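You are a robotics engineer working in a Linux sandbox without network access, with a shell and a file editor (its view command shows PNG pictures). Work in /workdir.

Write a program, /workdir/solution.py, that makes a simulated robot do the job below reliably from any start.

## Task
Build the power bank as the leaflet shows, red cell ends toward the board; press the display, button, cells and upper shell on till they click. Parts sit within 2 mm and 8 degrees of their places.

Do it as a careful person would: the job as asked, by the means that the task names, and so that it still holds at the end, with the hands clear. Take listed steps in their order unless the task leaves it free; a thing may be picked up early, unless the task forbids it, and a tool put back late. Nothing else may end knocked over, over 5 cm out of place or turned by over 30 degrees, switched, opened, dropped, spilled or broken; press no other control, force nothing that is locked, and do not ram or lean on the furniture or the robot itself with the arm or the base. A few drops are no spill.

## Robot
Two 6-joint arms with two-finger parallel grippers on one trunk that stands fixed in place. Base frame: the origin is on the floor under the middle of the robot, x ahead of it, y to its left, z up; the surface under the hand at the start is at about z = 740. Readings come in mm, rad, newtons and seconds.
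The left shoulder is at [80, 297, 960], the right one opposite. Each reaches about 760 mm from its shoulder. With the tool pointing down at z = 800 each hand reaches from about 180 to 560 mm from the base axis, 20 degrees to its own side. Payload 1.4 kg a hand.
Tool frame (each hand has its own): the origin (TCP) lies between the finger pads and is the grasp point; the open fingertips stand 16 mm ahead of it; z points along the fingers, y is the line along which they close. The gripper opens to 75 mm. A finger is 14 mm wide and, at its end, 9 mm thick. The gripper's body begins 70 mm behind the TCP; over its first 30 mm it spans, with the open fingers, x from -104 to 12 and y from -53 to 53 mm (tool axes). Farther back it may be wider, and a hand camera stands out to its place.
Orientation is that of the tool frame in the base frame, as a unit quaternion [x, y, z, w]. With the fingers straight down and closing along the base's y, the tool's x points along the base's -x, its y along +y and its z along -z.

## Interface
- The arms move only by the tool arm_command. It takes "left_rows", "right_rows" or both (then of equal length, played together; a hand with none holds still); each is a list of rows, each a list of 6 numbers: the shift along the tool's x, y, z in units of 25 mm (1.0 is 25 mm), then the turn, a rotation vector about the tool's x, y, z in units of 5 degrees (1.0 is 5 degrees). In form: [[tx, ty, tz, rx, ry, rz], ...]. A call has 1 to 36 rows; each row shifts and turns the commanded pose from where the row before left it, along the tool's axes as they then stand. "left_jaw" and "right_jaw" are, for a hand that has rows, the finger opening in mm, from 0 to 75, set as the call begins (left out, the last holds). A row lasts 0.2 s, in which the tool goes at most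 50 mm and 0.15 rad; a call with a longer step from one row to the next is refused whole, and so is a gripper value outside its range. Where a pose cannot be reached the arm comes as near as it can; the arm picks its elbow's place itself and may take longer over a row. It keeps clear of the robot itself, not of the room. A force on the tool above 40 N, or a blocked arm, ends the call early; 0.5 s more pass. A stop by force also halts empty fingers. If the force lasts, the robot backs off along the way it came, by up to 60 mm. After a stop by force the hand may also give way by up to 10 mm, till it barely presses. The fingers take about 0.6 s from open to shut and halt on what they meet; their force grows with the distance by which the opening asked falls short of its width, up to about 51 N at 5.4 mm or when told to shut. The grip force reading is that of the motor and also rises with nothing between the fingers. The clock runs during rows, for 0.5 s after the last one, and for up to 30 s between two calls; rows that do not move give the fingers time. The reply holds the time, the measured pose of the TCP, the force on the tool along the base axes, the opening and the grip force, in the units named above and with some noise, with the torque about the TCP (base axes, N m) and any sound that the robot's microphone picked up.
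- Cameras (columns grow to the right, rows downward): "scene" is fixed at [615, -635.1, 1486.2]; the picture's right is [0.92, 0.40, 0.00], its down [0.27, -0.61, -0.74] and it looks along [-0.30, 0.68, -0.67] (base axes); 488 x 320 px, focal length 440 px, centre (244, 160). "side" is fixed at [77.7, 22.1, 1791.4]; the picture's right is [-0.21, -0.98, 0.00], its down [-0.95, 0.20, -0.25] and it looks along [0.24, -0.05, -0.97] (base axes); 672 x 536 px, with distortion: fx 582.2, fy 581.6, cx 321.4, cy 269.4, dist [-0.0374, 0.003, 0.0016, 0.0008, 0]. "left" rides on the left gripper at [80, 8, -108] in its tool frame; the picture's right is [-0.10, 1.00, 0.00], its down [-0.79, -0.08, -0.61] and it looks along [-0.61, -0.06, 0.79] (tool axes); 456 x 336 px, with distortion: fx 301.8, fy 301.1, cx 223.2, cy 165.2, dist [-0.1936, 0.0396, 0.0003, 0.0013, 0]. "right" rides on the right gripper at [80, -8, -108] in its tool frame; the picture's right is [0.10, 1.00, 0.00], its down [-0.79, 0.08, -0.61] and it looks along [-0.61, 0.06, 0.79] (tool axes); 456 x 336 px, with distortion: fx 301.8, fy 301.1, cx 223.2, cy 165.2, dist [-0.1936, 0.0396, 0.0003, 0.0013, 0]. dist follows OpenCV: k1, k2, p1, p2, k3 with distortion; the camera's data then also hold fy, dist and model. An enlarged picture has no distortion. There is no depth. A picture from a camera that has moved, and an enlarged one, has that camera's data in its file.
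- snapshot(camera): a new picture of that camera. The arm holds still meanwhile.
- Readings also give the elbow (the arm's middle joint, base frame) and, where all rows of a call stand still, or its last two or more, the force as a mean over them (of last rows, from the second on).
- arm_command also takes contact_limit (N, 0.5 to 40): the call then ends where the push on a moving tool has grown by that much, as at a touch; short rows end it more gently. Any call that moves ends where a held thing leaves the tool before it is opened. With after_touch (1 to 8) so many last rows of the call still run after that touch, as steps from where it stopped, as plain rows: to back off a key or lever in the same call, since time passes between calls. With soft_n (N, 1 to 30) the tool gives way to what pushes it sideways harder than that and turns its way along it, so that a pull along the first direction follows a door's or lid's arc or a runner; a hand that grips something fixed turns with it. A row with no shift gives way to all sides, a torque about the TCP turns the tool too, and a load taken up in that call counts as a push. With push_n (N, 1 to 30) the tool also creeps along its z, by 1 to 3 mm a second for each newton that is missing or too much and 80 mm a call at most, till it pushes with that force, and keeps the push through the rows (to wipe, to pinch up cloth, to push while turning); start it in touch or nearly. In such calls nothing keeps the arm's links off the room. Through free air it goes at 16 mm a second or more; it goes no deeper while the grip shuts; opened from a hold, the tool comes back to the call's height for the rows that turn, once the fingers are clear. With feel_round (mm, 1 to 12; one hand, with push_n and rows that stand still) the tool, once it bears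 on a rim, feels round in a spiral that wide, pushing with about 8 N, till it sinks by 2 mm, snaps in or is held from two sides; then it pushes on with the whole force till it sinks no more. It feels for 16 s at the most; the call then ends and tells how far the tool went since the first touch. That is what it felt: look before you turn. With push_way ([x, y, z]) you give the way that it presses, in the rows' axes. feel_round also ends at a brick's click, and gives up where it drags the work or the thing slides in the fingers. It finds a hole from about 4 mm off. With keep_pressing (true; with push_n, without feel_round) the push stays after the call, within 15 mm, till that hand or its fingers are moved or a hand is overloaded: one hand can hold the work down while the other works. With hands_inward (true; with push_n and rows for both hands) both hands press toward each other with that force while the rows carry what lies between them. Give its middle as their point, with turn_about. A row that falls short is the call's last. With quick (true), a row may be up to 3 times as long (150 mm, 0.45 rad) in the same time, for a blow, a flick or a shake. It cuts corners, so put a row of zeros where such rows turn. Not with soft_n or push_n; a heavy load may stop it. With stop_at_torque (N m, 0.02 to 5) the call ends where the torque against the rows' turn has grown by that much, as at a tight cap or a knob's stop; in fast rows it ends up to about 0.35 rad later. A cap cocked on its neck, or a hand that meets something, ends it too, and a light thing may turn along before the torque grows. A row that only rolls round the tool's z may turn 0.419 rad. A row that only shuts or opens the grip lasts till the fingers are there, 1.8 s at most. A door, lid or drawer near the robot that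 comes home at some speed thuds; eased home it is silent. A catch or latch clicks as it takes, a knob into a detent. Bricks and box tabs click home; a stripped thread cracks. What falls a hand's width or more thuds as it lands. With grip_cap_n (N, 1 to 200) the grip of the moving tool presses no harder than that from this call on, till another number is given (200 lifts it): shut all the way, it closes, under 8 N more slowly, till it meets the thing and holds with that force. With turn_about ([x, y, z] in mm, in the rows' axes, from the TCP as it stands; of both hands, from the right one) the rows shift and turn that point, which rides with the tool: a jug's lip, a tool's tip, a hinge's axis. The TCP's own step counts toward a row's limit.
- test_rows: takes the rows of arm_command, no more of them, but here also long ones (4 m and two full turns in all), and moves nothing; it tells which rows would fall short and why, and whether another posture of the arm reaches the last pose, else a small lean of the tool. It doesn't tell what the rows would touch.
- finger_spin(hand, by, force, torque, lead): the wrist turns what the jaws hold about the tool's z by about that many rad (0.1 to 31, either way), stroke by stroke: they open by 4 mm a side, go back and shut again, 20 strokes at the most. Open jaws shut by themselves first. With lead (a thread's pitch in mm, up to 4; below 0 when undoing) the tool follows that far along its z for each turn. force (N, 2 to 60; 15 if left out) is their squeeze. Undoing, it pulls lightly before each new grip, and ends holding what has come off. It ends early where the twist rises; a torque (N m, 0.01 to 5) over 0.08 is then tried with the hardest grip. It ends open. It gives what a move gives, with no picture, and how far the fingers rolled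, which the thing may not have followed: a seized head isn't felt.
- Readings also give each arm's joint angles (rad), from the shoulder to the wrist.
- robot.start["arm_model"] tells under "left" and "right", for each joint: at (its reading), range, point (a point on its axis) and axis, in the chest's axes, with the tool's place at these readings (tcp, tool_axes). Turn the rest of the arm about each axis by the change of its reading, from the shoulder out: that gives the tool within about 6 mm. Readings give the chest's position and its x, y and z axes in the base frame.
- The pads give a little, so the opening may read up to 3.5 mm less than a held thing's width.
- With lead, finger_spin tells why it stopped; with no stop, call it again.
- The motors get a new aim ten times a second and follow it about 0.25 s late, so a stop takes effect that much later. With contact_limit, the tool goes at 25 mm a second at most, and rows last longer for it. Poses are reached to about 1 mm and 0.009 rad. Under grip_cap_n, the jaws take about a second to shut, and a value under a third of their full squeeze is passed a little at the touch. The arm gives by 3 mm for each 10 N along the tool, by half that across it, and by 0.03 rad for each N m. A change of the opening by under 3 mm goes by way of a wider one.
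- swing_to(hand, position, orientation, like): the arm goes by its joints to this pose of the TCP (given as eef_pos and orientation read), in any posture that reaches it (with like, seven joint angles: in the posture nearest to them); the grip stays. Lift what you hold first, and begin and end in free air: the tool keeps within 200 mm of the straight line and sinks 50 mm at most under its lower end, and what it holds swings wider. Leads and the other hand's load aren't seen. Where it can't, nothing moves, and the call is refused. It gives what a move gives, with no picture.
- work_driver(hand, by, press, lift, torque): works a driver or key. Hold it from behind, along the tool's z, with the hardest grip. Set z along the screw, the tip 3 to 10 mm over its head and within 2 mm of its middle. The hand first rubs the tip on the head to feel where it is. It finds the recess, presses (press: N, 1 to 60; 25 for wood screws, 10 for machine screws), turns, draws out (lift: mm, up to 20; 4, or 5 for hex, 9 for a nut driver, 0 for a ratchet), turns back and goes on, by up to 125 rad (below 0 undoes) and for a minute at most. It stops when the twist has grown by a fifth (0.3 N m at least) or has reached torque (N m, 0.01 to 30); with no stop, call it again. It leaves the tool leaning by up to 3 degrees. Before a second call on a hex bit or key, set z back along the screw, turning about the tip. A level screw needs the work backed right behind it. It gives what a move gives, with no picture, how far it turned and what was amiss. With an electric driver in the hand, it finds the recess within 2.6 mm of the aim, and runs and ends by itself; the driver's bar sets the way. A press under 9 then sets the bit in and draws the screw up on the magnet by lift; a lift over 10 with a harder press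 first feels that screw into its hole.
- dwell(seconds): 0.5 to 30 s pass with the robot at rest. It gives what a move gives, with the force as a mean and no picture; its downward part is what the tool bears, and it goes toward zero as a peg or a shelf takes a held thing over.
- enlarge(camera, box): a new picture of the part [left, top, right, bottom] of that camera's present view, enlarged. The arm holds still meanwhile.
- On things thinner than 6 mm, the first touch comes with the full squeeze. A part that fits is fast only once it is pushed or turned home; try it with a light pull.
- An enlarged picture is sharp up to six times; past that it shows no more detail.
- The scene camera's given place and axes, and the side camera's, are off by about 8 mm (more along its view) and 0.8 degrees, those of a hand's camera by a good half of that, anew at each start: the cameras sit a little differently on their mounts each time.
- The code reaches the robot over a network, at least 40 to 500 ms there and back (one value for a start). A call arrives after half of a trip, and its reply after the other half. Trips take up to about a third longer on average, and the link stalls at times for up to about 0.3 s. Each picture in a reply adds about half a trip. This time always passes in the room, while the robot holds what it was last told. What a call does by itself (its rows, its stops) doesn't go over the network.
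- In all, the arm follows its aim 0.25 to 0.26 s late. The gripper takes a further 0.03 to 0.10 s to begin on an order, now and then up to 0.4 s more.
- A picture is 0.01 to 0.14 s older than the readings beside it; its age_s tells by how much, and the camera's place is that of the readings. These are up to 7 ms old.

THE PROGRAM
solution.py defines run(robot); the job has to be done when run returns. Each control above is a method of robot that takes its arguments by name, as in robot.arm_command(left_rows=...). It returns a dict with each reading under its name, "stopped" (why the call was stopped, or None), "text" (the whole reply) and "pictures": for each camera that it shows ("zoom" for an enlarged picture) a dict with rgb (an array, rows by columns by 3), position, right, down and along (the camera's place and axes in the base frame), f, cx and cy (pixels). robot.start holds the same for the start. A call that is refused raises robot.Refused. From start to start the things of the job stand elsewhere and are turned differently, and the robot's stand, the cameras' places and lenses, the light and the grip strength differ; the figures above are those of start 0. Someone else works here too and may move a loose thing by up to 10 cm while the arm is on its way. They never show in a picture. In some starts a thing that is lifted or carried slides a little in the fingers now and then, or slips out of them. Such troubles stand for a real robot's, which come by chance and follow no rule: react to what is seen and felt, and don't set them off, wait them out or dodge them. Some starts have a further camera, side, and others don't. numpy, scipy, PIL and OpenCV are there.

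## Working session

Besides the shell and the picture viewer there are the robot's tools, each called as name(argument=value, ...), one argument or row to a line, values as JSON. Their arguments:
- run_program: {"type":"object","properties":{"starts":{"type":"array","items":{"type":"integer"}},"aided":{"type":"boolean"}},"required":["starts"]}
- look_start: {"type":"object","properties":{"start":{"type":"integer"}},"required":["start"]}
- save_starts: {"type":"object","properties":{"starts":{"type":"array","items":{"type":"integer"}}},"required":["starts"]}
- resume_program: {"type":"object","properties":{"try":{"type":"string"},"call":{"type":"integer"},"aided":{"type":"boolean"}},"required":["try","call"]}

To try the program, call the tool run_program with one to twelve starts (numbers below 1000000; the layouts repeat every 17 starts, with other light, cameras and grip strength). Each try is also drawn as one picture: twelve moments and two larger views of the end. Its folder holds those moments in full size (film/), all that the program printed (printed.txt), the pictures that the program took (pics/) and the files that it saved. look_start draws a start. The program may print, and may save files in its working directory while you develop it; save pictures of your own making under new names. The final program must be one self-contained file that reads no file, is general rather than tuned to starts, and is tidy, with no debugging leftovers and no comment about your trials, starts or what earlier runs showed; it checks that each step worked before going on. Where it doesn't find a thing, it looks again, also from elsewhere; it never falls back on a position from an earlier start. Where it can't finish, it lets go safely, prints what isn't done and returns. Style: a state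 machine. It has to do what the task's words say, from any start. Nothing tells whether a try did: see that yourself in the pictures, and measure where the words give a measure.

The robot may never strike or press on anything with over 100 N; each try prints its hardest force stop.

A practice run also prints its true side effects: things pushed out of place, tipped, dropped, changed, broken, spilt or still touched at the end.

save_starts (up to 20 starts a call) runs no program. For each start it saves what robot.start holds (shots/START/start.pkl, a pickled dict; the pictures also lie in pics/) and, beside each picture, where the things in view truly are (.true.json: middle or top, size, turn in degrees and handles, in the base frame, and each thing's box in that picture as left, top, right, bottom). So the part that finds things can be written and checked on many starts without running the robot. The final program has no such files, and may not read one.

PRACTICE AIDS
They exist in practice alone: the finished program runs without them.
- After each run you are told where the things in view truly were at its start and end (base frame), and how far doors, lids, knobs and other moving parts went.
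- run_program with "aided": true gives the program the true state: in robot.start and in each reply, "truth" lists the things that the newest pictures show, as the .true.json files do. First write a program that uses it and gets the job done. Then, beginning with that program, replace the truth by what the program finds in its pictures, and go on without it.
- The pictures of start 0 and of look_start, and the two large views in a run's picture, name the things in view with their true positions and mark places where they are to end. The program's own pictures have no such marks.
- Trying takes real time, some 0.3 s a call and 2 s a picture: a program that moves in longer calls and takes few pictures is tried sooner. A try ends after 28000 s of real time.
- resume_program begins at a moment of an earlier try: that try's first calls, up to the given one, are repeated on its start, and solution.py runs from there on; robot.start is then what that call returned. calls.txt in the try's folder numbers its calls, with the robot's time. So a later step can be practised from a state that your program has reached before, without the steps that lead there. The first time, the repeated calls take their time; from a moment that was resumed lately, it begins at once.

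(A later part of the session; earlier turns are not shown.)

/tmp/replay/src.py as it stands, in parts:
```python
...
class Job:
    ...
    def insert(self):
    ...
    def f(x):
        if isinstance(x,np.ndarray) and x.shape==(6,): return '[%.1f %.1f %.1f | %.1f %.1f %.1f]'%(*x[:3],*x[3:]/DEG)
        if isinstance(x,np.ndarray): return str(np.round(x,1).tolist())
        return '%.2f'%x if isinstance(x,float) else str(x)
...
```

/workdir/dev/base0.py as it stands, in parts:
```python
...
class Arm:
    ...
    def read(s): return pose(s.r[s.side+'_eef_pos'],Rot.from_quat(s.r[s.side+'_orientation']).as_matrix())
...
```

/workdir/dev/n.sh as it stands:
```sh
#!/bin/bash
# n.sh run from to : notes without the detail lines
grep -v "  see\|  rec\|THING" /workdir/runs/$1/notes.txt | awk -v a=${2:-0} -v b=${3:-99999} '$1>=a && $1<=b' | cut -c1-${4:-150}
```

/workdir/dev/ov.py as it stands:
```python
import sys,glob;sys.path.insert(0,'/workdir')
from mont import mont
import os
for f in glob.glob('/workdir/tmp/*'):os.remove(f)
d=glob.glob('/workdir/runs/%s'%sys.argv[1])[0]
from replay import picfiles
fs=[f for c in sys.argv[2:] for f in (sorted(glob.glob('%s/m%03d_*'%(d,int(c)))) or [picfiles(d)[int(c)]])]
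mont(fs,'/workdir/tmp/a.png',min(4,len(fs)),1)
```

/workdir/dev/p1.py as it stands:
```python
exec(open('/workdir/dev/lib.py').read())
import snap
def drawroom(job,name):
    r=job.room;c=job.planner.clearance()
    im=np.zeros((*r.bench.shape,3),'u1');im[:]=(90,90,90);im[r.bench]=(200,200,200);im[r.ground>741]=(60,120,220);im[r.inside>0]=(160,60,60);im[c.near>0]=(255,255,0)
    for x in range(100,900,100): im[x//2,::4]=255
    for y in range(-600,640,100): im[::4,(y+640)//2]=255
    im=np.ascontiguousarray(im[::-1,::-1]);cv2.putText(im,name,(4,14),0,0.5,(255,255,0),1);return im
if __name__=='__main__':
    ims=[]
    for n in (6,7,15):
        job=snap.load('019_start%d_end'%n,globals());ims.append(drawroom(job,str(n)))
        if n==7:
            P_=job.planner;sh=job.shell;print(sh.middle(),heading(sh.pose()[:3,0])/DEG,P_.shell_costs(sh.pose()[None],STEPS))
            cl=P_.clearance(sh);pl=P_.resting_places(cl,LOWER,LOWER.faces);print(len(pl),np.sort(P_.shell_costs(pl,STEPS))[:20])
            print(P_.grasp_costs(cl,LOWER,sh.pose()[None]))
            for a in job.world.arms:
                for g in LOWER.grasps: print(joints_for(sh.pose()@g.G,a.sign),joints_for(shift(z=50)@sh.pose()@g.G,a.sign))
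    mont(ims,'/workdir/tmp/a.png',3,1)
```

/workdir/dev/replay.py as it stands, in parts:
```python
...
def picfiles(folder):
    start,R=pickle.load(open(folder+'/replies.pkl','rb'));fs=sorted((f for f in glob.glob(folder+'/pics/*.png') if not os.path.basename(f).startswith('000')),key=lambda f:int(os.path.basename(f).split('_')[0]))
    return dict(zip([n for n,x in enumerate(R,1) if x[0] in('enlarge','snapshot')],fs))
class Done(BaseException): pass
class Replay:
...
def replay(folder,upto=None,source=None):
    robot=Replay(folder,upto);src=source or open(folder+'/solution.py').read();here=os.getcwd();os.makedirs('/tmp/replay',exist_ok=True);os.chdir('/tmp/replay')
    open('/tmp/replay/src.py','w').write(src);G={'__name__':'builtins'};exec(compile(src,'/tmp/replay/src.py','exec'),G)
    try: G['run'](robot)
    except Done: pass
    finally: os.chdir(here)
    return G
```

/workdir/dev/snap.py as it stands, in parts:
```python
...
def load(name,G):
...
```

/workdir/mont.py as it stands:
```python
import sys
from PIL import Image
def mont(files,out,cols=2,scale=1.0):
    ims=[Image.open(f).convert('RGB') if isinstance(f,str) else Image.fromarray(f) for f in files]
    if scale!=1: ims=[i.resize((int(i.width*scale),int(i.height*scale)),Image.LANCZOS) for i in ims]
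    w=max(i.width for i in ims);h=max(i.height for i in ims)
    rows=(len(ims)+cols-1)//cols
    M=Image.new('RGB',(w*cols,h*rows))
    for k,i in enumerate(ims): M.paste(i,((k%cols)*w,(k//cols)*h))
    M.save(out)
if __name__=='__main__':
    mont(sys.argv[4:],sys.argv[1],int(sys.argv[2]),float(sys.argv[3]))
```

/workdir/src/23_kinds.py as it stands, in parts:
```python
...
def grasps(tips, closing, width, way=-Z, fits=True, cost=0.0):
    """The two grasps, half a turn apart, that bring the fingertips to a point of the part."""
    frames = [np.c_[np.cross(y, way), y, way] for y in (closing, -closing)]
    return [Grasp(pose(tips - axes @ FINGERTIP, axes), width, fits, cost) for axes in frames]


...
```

View /workdir/tmp/a.png

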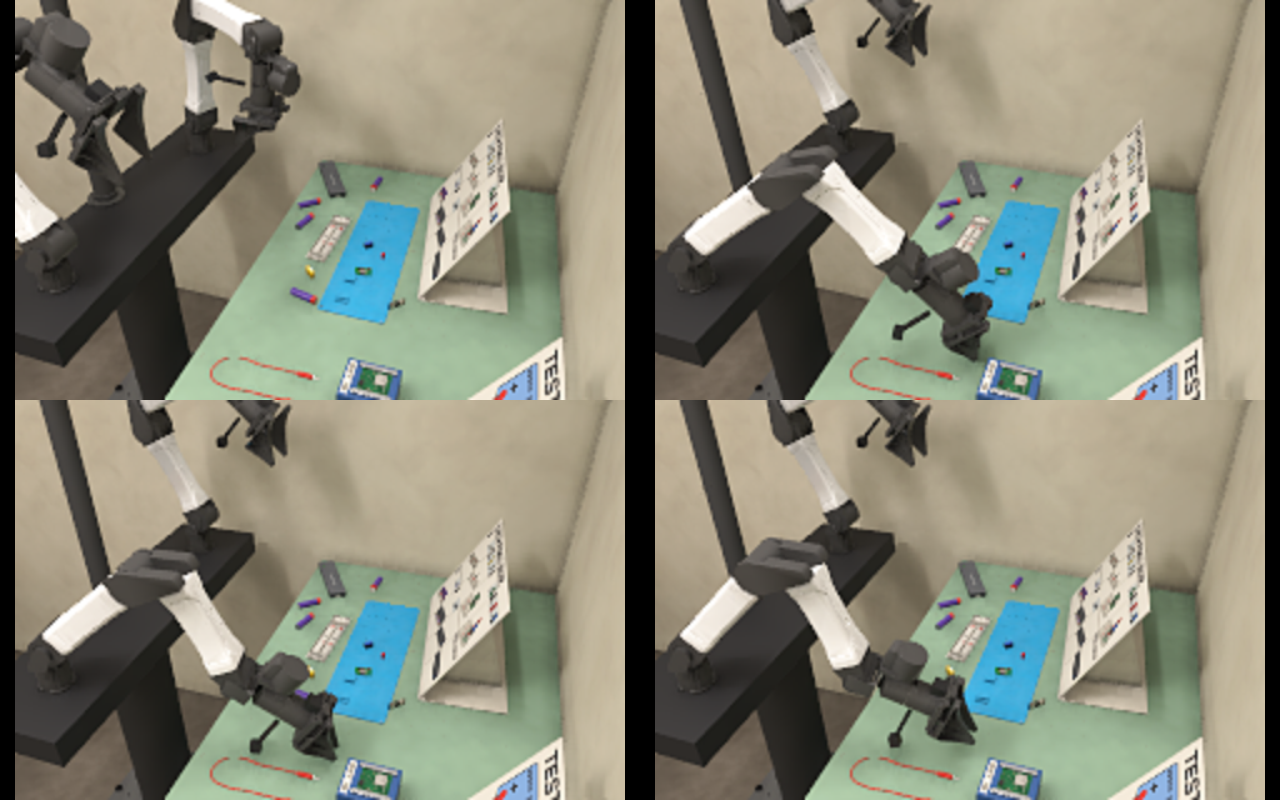

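```bash
cd /workdir
grep -c "left the tool" runs/01[689]*/notes.txt | grep -v ":0"; grep "REPLY" runs/01[89]*/notes.txt | grep -v "snap" | cut -c1-200 | head -20; dev/n.sh 019_start8 80 200 130
```

```text
runs/019_start8/notes.txt:1
runs/018_start9/notes.txt:263 REPLY None ['right hand would fall short: row 31 (row 31: the arm would meet the other arm; short by 6.0 mm and 0.052 rad; no clear posture reaches the last pose f']
runs/018_start9/notes.txt:264 REPLY None ['right hand would fall short: row 31 (row 31: the arm would meet the other arm; short by 4.0 mm and 0.017 rad; no clear posture reaches the last pose f']
runs/018_start9/notes.txt:265 REPLY None ['right hand would fall short: row 30, 31 (row 30: the arm would meet the other arm; short by 16.0 mm and 0.087 rad; no clear posture reaches the last p']
runs/018_start9/notes.txt:266 REPLY None ['right hand would fall short: row 31 (row 31: the arm would meet the other arm; short by 6.0 mm and 0.017 rad; no clear posture reaches the last pose f']
runs/018_start9/notes.txt:270 REPLY None ['right hand out of reach, approached as far as the arm can: row 1 (row 1: the arm would meet the other arm; short by 18.0 mm and 0.035 rad)']
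runs/018_start9/notes.txt:271 REPLY None ['right hand out of reach, approached as far as the arm can: row 1 (row 1: the arm would meet the other arm; short by 4.0 mm and 0.0 rad)']
runs/019_start8/notes.txt:232 REPLY stopped in row 19 (left hand): the held thing left the tool; the commanded pose is now the measured one ['stopped in row 19 (left hand): the held thing left the too
82 MOVE torch right 0 True 2.74
88 align 0 0.88 [0.3 0.7 -2.8 | -0.4 0.2 -0.0]
91 at grip [-1.3 -0.7 -0.5 | -0.2 0.4 -0.3]
92 width 7.70
94 in hand [-0.1, 0.2, -2.1] [-0.2, -0.1, 0.0] 2.55
99 in hand [-0.1, 0.1, -2.2] [-0.1, -0.1, -0.0] 2.63
99 align 0 4.15 [2.5 3.3 2.6 | 0.2 -0.0 -0.3]
101 in hand [-0.1, 0.1, -2.1] [-0.1, -0.1, -0.1] 2.60
101 align 1 0.28 [-0.1 0.2 1.0 | 0.2 -0.1 0.2]
103 down -0.21 [0.0 0.7 2.4 | -0.1 0.2 -0.2] -0.30 False
107 INSPECT torch 0.33 [-0.1 -0.9 -0.9 | -0.5 1.1 0.1] False
185 MOVE contact bar left 0 True 2.00
190 align 0 7.14 [6.2 -3.4 3.0 | 0.3 0.3 -0.1]
192 align 1 1.74 [1.1 -1.3 -0.5 | 0.1 0.2 -0.0]
194 align 2 1.73 [-1.6 -0.4 1.6 | -0.1 -0.2 0.2]
197 at grip [-1.0 0.2 0.3 | -0.1 -0.4 0.1]
198 width 4.00
200 in hand [0.2, -1.4, -0.2] [-0.2, 0.8, 0.0] 1.50
```

```bash
cd /workdir && dev/n.sh 019_start16 0 900 130 | grep -v "align\|in hand" | sed -n '20,140p'
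```

```text
197 MOVE board right 9 False 7.77
206 at grip [-1.6 -0.7 1.3 | 0.2 0.1 0.1]
207 width 13.30
223 set aside [-7.4 -2.4 0.0 | 0.1 -0.1 -0.3]
223 MOVE board right 1 True 2.00
238 at grip [-3.1 -0.1 1.2 | -0.2 -0.3 0.1]
239 width 13.50
251 down 0.69 [-2.8 0.6 3.9 | 0.1 0.2 -0.1] 2.20 False
255 INSPECT board 1.18 [-0.7 0.2 0.0 | -0.3 -0.5 1.1] False
255 MOVE display left 2 True 3.32
266 at grip [1.3 -1.2 0.3 | -0.1 0.1 -0.1]
267 width 21.20
284 REPLY None ['heard: snap']
284 down 0.69 [1.4 -0.8 0.7 | 0.1 -0.0 -0.3] 0.70 True
285 pressed [0.5 -0.3 -0.1 | 0.0 0.1 -0.2] True
289 INSPECT display 0.17 [0.1 0.2 0.1 | 0.7 -0.6 0.1] True
289 MOVE button left 1 True 11.50
301 at grip [0.7 7.2 -8.9 | -2.0 0.8 -0.0]
301 width 18.00
304 MOVE button left 1 True 13.00
314 at grip [-0.2 1.7 -9.1 | -0.7 0.4 -0.1]
314 width 18.00
317 MOVE button left 1 True 14.50
331 at grip [2.1 8.3 -6.5 | -2.1 1.0 -0.0]
331 width 18.00
334 MOVE button left 3 False 15.50
346 at grip [-0.9 -0.3 0.3 | -0.1 0.0 0.0]
347 width 7.70
361 set aside [1.0 -1.4 0.0 | -0.0 0.0 -0.0]
361 MOVE button left 3 False 6.00
375 at grip [-3.3 -0.4 -0.6 | 0.1 -0.1 -0.1]
376 width 7.90
390 set aside [-2.2 -0.2 -0.0 | 0.0 0.0 0.0]
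390 MOVE button left 3 False 6.00
398 at grip [-0.5 0.7 1.2 | 0.1 0.5 -0.1]
399 width 7.70
411 set aside [0.4 1.4 0.0 | -0.0 0.0 0.1]
411 MOVE button left 3 False 6.00
419 at grip [-0.1 -0.2 1.6 | 0.0 0.2 0.0]
420 width 8.10
435 set aside [-2.5 -0.3 0.0 | -0.0 0.0 0.1]
435 MOVE button left 3 False 6.00
445 at grip [-0.5 -1.7 0.3 | 0.2 -0.0 -0.0]
446 width 7.70
462 set aside [-0.9 0.8 0.0 | 0.0 0.0 -0.3]
462 MOVE button left 3 False 6.00
472 at grip [-1.0 -0.4 1.2 | -0.0 0.4 0.1]
473 width 7.70
490 set aside [-1.6 1.0 -0.0 | -0.0 0.0 -0.3]
490 MOVE button left 3 False 6.00
500 at grip [1.1 -0.8 2.0 | -0.3 0.4 0.0]
501 width 8.10
516 set aside [-2.4 0.1 0.0 | 0.0 -0.0 0.1]
516 MOVE button left 3 False 6.00
528 at grip [-1.4 -0.4 0.8 | 0.0 -0.2 0.1]
529 width 8.00
546 set aside [1.4 0.9 -0.0 | -0.0 0.0 -0.0]
546 MOVE button left 3 False 6.00
553 at grip [-0.6 -1.3 -0.8 | -0.0 0.2 0.0]
554 width 7.40
567 set aside [-2.3 0.4 -0.0 | 0.0 0.0 -0.3]
567 MOVE button left 3 False 6.00
582 at grip [1.5 0.9 1.2 | -0.2 0.3 -0.0]
583 width 7.90
596 set aside [3.4 -2.6 -0.0 | 0.0 0.0 0.0]
596 MOVE button left 3 False 6.00
603 at grip [-2.7 -2.2 -0.7 | -0.1 -0.1 -0.0]
604 width 7.80
616 set aside [-2.7 1.5 -0.0 | 0.0 0.0 -0.0]
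616 MOVE button left 3 False 6.00
628 at grip [0.5 1.2 1.0 | -0.1 0.0 -0.1]
629 width 7.90
646 set aside [-2.5 -2.2 -0.0 | -0.0 0.0 0.0]
646 MOVE button left 3 False 6.00
659 at grip [0.5 -1.0 1.6 | 0.1 0.3 0.3]
660 width 7.80
676 set aside [0.3 0.7 -0.0 | 0.0 0.0 -0.1]
676 MOVE button left 3 False 6.00
692 at grip [2.0 0.8 1.4 | -0.0 0.0 -0.1]
693 width 8.00
707 set aside [-1.1 0.4 0.0 | 0.0 0.0 -0.4]
707 MOVE button left 3 False 6.00
717 at grip [-3.8 -2.1 0.9 | 0.1 -0.1 -0.2]
718 width 7.80
734 set aside [-5.2 2.6 0.0 | 0.0 0.0 0.0]
734 MOVE button left 3 False 6.00
744 at grip [-0.0 -0.3 1.4 | -0.1 0.4 0.0]
745 width 7.80
757 set aside [-5.0 1.7 0.0 | 0.0 0.0 0.1]
757 MOVE button left 3 False 6.00
767 at grip [-0.7 -0.7 -0.2 | -0.1 0.3 0.0]
768 width 7.70
780 set aside [-4.1 0.6 -0.0 | 0.0 0.0 0.3]
780 MOVE button left 3 False 6.00
790 at grip [-1.7 0.3 1.0 | 0.1 0.2 0.2]
791 width 8.10
808 set aside [-1.1 -1.0 0.0 | 0.0 0.0 -0.2]
810 left offsets [-15.0, 3.0, -6.0, -3.0, 4.0, 20.0] sag [5.1, -7.4, 29.2, -5.5]
810 right offsets [-27.0, 1.0, -3.0, 48.0, -12.0, 37.0] sag [7.9, -10.2, 23.4, -31.7]
810 real time 1284.16
```

```bash
cd /workdir && cat > dev/s.py <<'EOF'
"""s.py pattern: one line per move"""
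import sys,glob,re
for d in sorted(glob.glob('/workdir/runs/'+sys.argv[1])):
    print('==',d.split('/')[-1],open(d+'/printed.txt').read().strip()[-110:].replace('\n',' | '));out=[];al=0
    lo,hi=(int(sys.argv[2]),int(sys.argv[3])) if len(sys.argv)>3 else (0,1e9)
    for l in open(d+'/notes.txt'):
        w=l.split()
        if len(w)<2 or not w[0].isdigit() or not lo<=int(w[0])<=hi: continue
        nums=lambda:re.findall(r'-?\d+\.\d+|inf',l)
        if w[1]=='align': al+=1;continue
        if w[1] in('see','rec','THING','in','left','right','real','width'): continue
        if al: out.append('a%d'%al);al=0
        if w[1]=='MOVE': out.append('\n%s %s %s%s%s %.0f:'%(w[0],w[2][:4],w[-4][0].upper(),w[-3],'' if w[-2]=='True' else '~',float(w[-1])))
        elif w[1]=='at': n=nums();out.append('g(%.0f,%.0f,%.0f)'%tuple(map(float,n[:3])))
        elif w[1]=='down': n=nums();out.append('D%.0f(%.1f,%.1f)'%tuple(map(float,n[:3])))
        elif w[1]=='pressed': out.append('P%.0f'%float(nums()[2]))
        elif w[1]=='fingertips': out.append('F%.0f'%float(nums()[2]))
        elif w[1]=='INSPECT': out.append('I=%s'%nums()[0])
        elif w[1]=='set': out.append('aside')
        elif w[1]=='UNSEEN': out.append('?'+w[2][:3])
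        elif w[1]=='REPLY': out.append('!' if 'snap' in l else '<%s>'%l[10:70].strip())
        else: out.append('<%s>'%l[:80].strip())
    print(' '.join(out).lstrip('\n'))
EOF
python3 dev/s.py '019_start[015]'; python3 dev/s.py '019_start11'; python3 dev/s.py 019_start4;  python3 dev/s.py 019_start8
```

```text
== 019_start0 The power bank is built.
54 torc L2 2: ?tor 
59 torc R0 2: 
64 torc R1 2: 
67 torc L2 2: a2 g(-0,-0,1) a4 D1(2.1,-0.5) I=0.61 
101 cont R107~ 14: a3 g(-1,-0,0) aside 
130 cont L10~ 8: a1 g(-0,1,2) 
154 cont R3 2: a2 g(-2,3,0) a4 D-1(0.4,-0.3) I=0.73 
187 boar L1~ 6: a2 g(-1,-0,-0) aside 
213 boar R1 2: a3 g(1,-1,-0) a4 D0(-0.9,1.2) I=0.75 
247 disp R1 5: a4 g(-1,2,-1) a3 D-1(-0.2,-0.3) ! P-2 I=0.44 
282 butt L49~ 9: a2 g(-0,-1,1) aside 
306 butt R1 5: a2 g(1,2,1) ?but a2 ?but a1 ?but a1 ?but a1 ?but a1 ! D-1(0.4,0.8) P-1 I=0.45 
349 cell L0 3: a2 g(-1,-0,2) a8 D1(1.8,-0.6) I=0.31 a3 ! F-0 I=0.66 
406 cell L1~ 6: a2 g(-1,-0,0) aside 
429 cell R1 2: a2 g(-1,1,0) a4 D-0(-1.6,-1.7) I=1.18 a3 ! F0 I=1.45 
471 cell L1~ 7: a2 g(2,2,1) aside 
496 cell R1 3: a1 g(0,-1,3) a1 D0(-1.4,1.5) I=2.18 a1 ! F1 I=0.66 
528 cell L1~ 6: a2 g(0,-0,-0) aside 
554 cell R1 2: a2 g(1,1,2) a3 D0(0.2,-1.5) I=1.43 a1 ! F-0 I=0.39 
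593 uppe L0 3: a3 g(1,1,1) a3 D2(1.1,0.7) ! P0 I=0.00
== 019_start1 The power bank is built.
79 torc L9~ 7: a1 g(1,0,-0) aside 
103 torc L1 2: a3 g(-2,1,0) a2 D0(0.5,1.4) I=0.78 
131 cont L52~ 6: a3 g(2,-1,-0) aside 
158 cont R1 2: 
164 cont R1 2: a3 g(-0,1,1) a3 D0(-1.1,0.7) I=0.81 
195 boar L10~ 9: a1 g(-6,1,2) aside 
223 boar R1 2: a2 g(0,-1,-1) a2 D0(-1.2,1.5) I=0.70 
251 disp L46~ 10: a3 g(-0,3,1) aside 
279 disp R1 2: a2 g(-0,0,1) a3 D0(0.7,1.7) P-0 I=1.45 a2 ! F0 I=0.85 
326 butt L3~ 6: a4 g(0,0,2) aside 
360 butt R1 2: a2 g(-2,0,0) a1 ?but a2 D0(-0.4,1.0) ! P-0 I=0.24 
394 cell R1 2: a3 g(-1,-1,-0) a2 D1(-0.9,1.1) I=1.55 a4 ! F-0 I=0.65 
433 cell L0~ 6: a2 g(2,-2,2) aside 
459 cell R1 2: a2 g(-1,0,1) a3 D0(1.0,-1.1) I=2.52 a2 ! F0 I=1.33 
501 cell L0~ 6: a2 g(-1,0,-1) aside 
529 cell R1 2: a2 g(-2,-0,-1) a3 D-1(-0.5,0.4) I=0.73 a3 ! F-1 I=0.30 
570 cell L0~ 6: a2 g(1,-1,0) aside 
599 cell R1 2: a2 g(2,-1,3) a3 D-0(1.0,0.3) I=1.30 a2 ! F-1 I=2.68 
639 uppe L46~ 7: a2 g(-3,-2,1) aside 
670 uppe R1 2: a3 g(0,1,2) a4 D4(0.5,1.7) P4 a3 D0(1.6,-1.4) ! P-0 I=0.00
== 019_start5 The power bank is built.
95 torc R57~ 7: a3 g(-2,-0,2) aside 
121 torc R0 2: a2 g(-2,-2,2) a4 D1(0.3,-0.4) I=0.67 
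151 cont R0 2: 
154 cont R0 2: a2 g(3,1,1) a6 D5(-1.5,1.8) a1 D5(0.6,1.0) a3 D5(1.3,0.5) a4 D0(0.5,-2.5) I=0.37 
215 boar R14~ 9: a2 g(1,0,-0) aside 
241 boar L1 5: 
246 boar L1 5: a1 g(2,-3,1) a4 D1(-0.5,-0.1) I=0.67 
275 disp L46~ 11: a2 g(-1,-0,1) aside 
303 disp L3 5: a3 g(-2,1,1) a2 D0(0.6,0.5) ! P1 I=0.57 
337 butt R0 6: a3 g(2,-1,1) ?but a1 ?but a1 ?but a1 ?but a1 ?but a1 ?but a1 ! D-1(1.8,1.0) P-2 I=0.33 
383 cell R0 5: a3 g(-1,2,2) a3 D1(0.8,0.4) I=0.53 a2 ! F-0 I=0.83 
426 cell L1 5: a2 g(1,1,0) a2 D1(-2.2,-1.8) I=0.63 a2 ! F1 I=1.50 
463 cell R0 11: a3 g(-1,1,1) a4 D1(-0.3,0.3) I=1.16 a5 ! F-1 I=0.91 
509 cell R48~ 9: ?cel 
514 cell R5~ 10: a3 g(1,-1,1) aside 
539 cell L1 4: a2 g(-1,-1,3) a4 D-0(1.5,1.2) I=1.16 a2 ! F0 I=0.58 
581 uppe L48~ 11: a2 g(-1,1,4) aside 
604 uppe L1 5: a2 g(2,-2,-0) a3 ! D0(-0.6,-2.1) P0 I=0.00
== 019_start11 The power bank is built.
103 torc L2 3: a3 g(-0,1,3) a5 D5(-0.4,2.9) a3 D0(0.0,-0.3) I=0.57 
148 cont R59~ 8: a3 g(-4,3,2) aside 
180 cont L2 3: a2 g(-0,2,2) a3 D0(-0.3,0.5) I=0.46 
211 boar R6~ 7: a2 g(0,-3,-0) aside 
243 boar R1 2: a2 g(-1,-1,0) a4 D1(-0.4,2.0) I=0.63 
274 disp R3 2: a2 g(-1,-0,2) a2 D-2(-0.7,0.1) ! P-1 I=0.51 
303 butt R7~ 7: a5 g(-2,1,1) aside 
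335 butt R0 3: a2 g(-0,0,2) a2 ! D0(-0.2,0.7) P0 I=0.42 
362 cell L0 7: a4 g(2,-0,0) a4 D1(0.2,-0.7) I=0.83 a3 ! F0 I=1.53 
411 cell R0~ 6: a2 g(1,1,1) aside 
436 cell L0 2: a2 g(1,-0,2) a3 D1(0.8,0.8) I=0.40 a6 ! F0 I=0.68 
480 cell R1 2: a3 g(-1,-1,0) a4 D-2(0.4,-0.7) I=0.67 a6 ! F-0 I=1.98 
528 cell R7~ 7: a2 g(-2,1,1) aside 
552 cell R1 2: a2 g(-0,0,0) a5 D0(-3.8,1.4) ! I=1.92 
584 uppe L6~ 86: a4 g(4,6,-6) 
604 uppe L6~ 88: a3 g(2,5,-4) 
620 uppe L6~ 87: a3 g(-1,-1,-0) ?upp ?upp aside 
648 uppe L1 3: a2 g(-0,-0,4) a6 ! D0(1.9,0.4) P0 I=0.00
== 019_start4 Not done, as the cell is out of reach. Still to be fitted: cell, upper shell.
?con 
71 torc R0~ 6: ?tor 
95 torc L2 3: a2 g(-1,-0,1) a2 D-0(-0.6,1.3) I=0.54 
126 cont R50~ 6: a2 g(-4,2,1) aside 
153 cont R0 2: a2 g(-0,-0,-0) a2 D-1(-0.2,-0.3) I=0.65 
179 boar R1 2: a2 g(0,-1,0) a2 D1(-0.3,0.3) I=0.57 
205 disp R59~ 8: a3 g(-1,1,-0) ?dis ?dis 
234 disp R22~ 13: 
237 disp R0 2: a2 g(1,2,2) a2 D1(-0.7,0.4) P-0 I=0.29 a2 ! F-0 I=0.78 
283 butt R1 2: a1 g(-0,-0,0) ?but a1 ?but a1 D0(0.8,0.4) ! P0 I=0.23 
311 cell L1 3: a2 g(-1,-0,0) a3 D-1(0.7,0.4) I=1.46 a3 ! F-1 I=0.86 
352 cell R57~ 8: a3 g(-2,1,2) ?cel ?cel aside 
386 cell L0 2: a2 g(-0,-1,0) a2 D0(0.4,2.9) I=0.60 a4 ! F-0 I=1.14 
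427 cell L50~ 10: a3 g(-0,1,0) aside 
454 cell L1 2: a2 g(0,-1,2) a1 D0(-0.3,0.3) I=1.40 a1 ! F0 I=1.62 
487 cell L0 inf:
== 019_start8 r was not found. Still to be fitted: contact bar, board, display, button, cell, cell, cell, cell, upper shell.
?con 
82 torc R0 3: a1 g(-1,-1,-0) a2 D-0(0.0,0.7) I=0.33 
185 cont L0 2: a3 g(-1,0,0) a7 D5(-3.0,3.0) a3 D4(-3.9,0.9) <stopped in row 19 (left hand): the held thing left the tool;>
```

```bash
cd /workdir && dev/n.sh 019_start8 200 236 130; python3 dev/t9.py 019_start8 216 233; cat dev/t9.py
```

```text
200 in hand [0.2, -1.4, -0.2] [-0.2, 0.8, 0.0] 1.50
205 in hand [0.2, -1.2, 0.2] [-0.2, 0.2, 0.0] 1.50
205 align 0 10.82 [-0.9 -10.7 0.2 | 0.1 -0.8 0.1]
207 in hand [0.2, -1.1, 0.4] [-0.2, 0.1, 0.0] 1.50
207 align 1 0.96 [-0.7 0.3 0.4 | -0.3 -0.1 0.1]
209 in hand [0.1, -1.1, 0.4] [-0.2, 0.0, 0.0] 1.50
209 align 2 0.97 [-0.8 0.3 1.1 | -0.2 -0.3 -0.0]
211 in hand [0.1, -1.1, 0.4] [-0.2, -0.0, 0.0] 1.50
211 align 3 1.05 [0.4 1.0 0.2 | -0.1 -0.5 0.0]
213 in hand [0.2, -1.1, 0.5] [-0.2, -0.1, 0.0] 1.50
213 align 4 2.11 [1.7 -1.2 1.1 | 0.1 -0.4 -0.3]
215 in hand [0.1, -1.4, 2.5] [-0.2, -1.3, -0.0] 1.50
215 align 5 1.92 [2.0 -0.4 2.7 | -0.1 -1.4 -0.1]
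217 in hand [0.1, -1.3, 2.7] [-0.2, -1.4, -0.0] 1.50
217 align 6 1.37 [0.9 0.8 1.4 | -0.4 -0.1 0.2]
220 down 4.89 [-3.0 3.0 6.4 | 0.3 0.6 -0.2] 2.40 False
223 in hand [0.1, -1.3, 2.8] [-0.2, -1.4, -0.1] 1.50
223 align 0 1.55 [-1.2 0.9 -2.5 | 0.2 -0.1 -0.0]
225 in hand [0.1, -1.2, 2.8] [-0.2, -1.4, -0.1] 1.50
225 align 1 2.07 [-1.3 1.4 1.1 | -0.3 -0.1 0.0]
227 in hand [0.1, -1.2, 2.9] [-0.2, -1.4, -0.1] 1.50
227 align 2 0.78 [-0.8 -0.2 0.5 | 0.0 0.1 0.0]
230 down 4.37 [-3.9 0.9 5.9 | 0.5 0.5 -0.1] 5.10 False
232 REPLY stopped in row 19 (left hand): the held thing left the tool; the commanded pose is now the measured one ['stopped in row
216 28 [-2.2 -0.3 -1.9] None 339.8 [ -787   597  1847   728    23 -1602] [284.4   7.1 790. ] [4.3, -2.9, -1.4] 4.0
218 10 [-0.3 -0.4 12.9] None 343.5 [ -789   621  1857   688    23 -1604] [284.9   5.6 779.5] [-2.7, 2.5, 0.5] 4.0
219 6 [-0.1 -0.1  4.8] None 345.3 [ -787   620  1859   684    25 -1604] [285.5   5.6 779.5] [-1.8, 0.6, 1.2] 4.0
220 7 [-0.1  0.   4.9] None 347.3 [ -789   621  1859   675    28 -1604] [286.    3.4 779.3] [-1.9, 3.2, 2.4] 4.0
221 9 [  0.5  -0.4 -17.8] None 350.5 [ -785   613  1847   703    26 -1604] [287.    4.9 784.4] [1.0, -1.8, -1.5] 4.0
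222 28 [-0.8 -0.1 -5.2] None 356.8 [ -784   583  1855   724    23 -1602] [285.4   7.7 793.2] [3.8, -2.3, -0.9] 4.0
224 28 [ 0.5 -1.5  2.8] None 363.9 [ -784   595  1850   726    23 -1600] [285.    8.1 790. ] [-1.7, 1.7, -0.3] 4.0
226 28 [ 0.1 -1.3 -0.3] None 371.9 [ -784   595  1847   724    26 -1600] [285.8   6.6 790.8] [-3.3, 3.1, 0.8] 4.0
228 10 [-0.4 -0.3 13.9] None 375.5 [ -787   627  1850   684    26 -1600] [286.9   4.  778.9] [-0.5, 1.5, 4.3] 4.0
229 6 [-0.1 -0.   4.3] None 377.3 [ -785   627  1850   684    26 -1600] [287.5   4.4 778.9] [-2.5, 3.1, 5.0] 4.0
230 6 [-0.1  0.   4.3] None 379.1 [ -784   627  1852   677    32 -1599] [287.7   3.3 778.8] [-0.4, 0.7, 5.1] 4.0
231 9 [  0.5  -0.4 -17.8] None 381.5 [ -785   620  1850   693    30 -1600] [286.4   4.6 781.5] [-1.0, 1.0, -0.2] 4.0
232 28 [ 0.8  0.1 -4.7] None 386.0 [ -785   588  1834   745    26 -1599] [286.3   5.6 795.9] [0.0, -0.2, -0.1] 0.0
233 5 [  1.5   1.6 -60. ] None 387.7 [ -784   483  1756   939    26 -1597] [284.    8.4 850.1] [-0.1, -0.3, -2.1] 0.0
exec(open('dev/t8.py').read().split('for d in sorted')[0])
start,R=pickle.load(open('runs/%s/replies.pkl'%sys.argv[1],'rb'))
for c in range(int(sys.argv[2]),int(sys.argv[3])+1):
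    n,k,r=R[c-1]
    if n=='arm_command':
        side='left' if 'left_rows' in k else 'right'
        rows=np.array(k[side+'_rows']);q,T=fk(r,side);print(c,len(rows),(rows[:,:3].sum(0)*25).round(1),k.get(side+'_jaw'),r['time_s'],(q*1000).round().astype(int),T[:3,3].round(1),r[side+'_force'],r[side+'_width'])
```

```bash
cd /workdir && cat > dev/t11.py <<'EOF'
import sys,glob,re,numpy as np
for d in sorted(glob.glob('/workdir/runs/'+sys.argv[1])):
    prev=None;out=[]
    for l in open(d+'/notes.txt'):
        w=l.split()
        if len(w)<3: continue
        if w[1]=='MOVE': kind=w[2];prev=None
        if w[1]=='down': prev=None
        if w[1]=='width': prev=np.zeros(6);first=True
        if w[1]=='in':
            v=np.array(list(map(float,re.findall(r'-?\d+\.\d+',l)[:6])))
            if prev is not None:
                dv=v-prev
                if not first and (np.abs(dv[:3]).max()>1.3 or np.abs(dv[3:]).max()>2.5) or first and (np.abs(dv[:3]).max()>4.5 or np.abs(dv[3:]).max()>4): out.append('%s %s%s %s'%(w[0],kind,'*'*first,dv.round(1).tolist()))
            prev=v;first=False
    print(d.split('/')[-1],*out,sep='\n   ')
EOF
python3 dev/t11.py '01[89]*'
```

```text
018_start14
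018_start2
018_start3
   1564 cell* [0.9, -0.0, -4.9, -0.0, -0.3, -0.3]
018_start9
   759 cell [0.2, 0.0, 2.5, 0.0, -1.2, -0.1]
019_start0
   118 contact* [-5.7, 0.9, -0.0, -0.5, -0.1, 0.3]
019_start1
   210 board* [5.2, -0.0, 3.4, -0.0, 1.8, 0.3]
019_start11
   167 contact* [-5.5, 0.0, 0.3, 0.9, -1.0, -0.3]
   392 cell [1.1, 0.3, -1.5, 0.0, 1.8, -0.1]
019_start15
   102 torch* [-1.2, -0.1, -7.0, -0.5, 0.3, -0.0]
019_start16
   161 contact* [-5.6, 0.0, -0.8, 0.0, -0.1, 0.0]
   720 button* [-5.2, 0.1, -0.5, -0.2, 0.3, 0.0]
019_start4
019_start5
   139 torch [-0.0, -0.3, 1.5, -0.2, -0.2, 0.0]
019_start6
019_start7
019_start8
   215 contact [-0.1, -0.3, 2.0, 0.0, -1.2, -0.0]
```

```bash
cd /workdir && (export OMP_NUM_THREADS=1 OPENBLAS_NUM_THREADS=1; sed -i "s#'/tmp/replay'#TMP#g; s#'/tmp/replay/src.py'#TMP+'/src.py'#g; s#^class Done#TMP='/tmp/replay%d'%os.getpid()\nclass Done#" dev/replay.py; (python3 dev/snap.py 019_start11 584; python3 dev/snap.py 019_start8 232) >/dev/null 2>&1 & (python3 dev/snap.py 019_start4; python3 dev/snap.py 019_start16 289) > /dev/null 2>&1 & ) ; rm -f tmp/*; python3 dev/ov.py 019_start8 229 2>/dev/null; python3 - <<'EOF'
import sys;sys.path.insert(0,'/workdir/dev');sys.path.insert(0,'/workdir')
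from replay import picfiles
from mont import mont
f=picfiles('/workdir/runs/019_start8');k=[n for n in f if n>=227][:4];print(k)
g=picfiles('/workdir/runs/019_start11');j=[n for n in g if n>=584][:4];print(j)
mont([f[n] for n in k]+[g[n] for n in j],'/workdir/tmp/a.png',4,1)
EOF
```

```text
[227, 236, 237, 238]
[584, 590, 592, 594]
```

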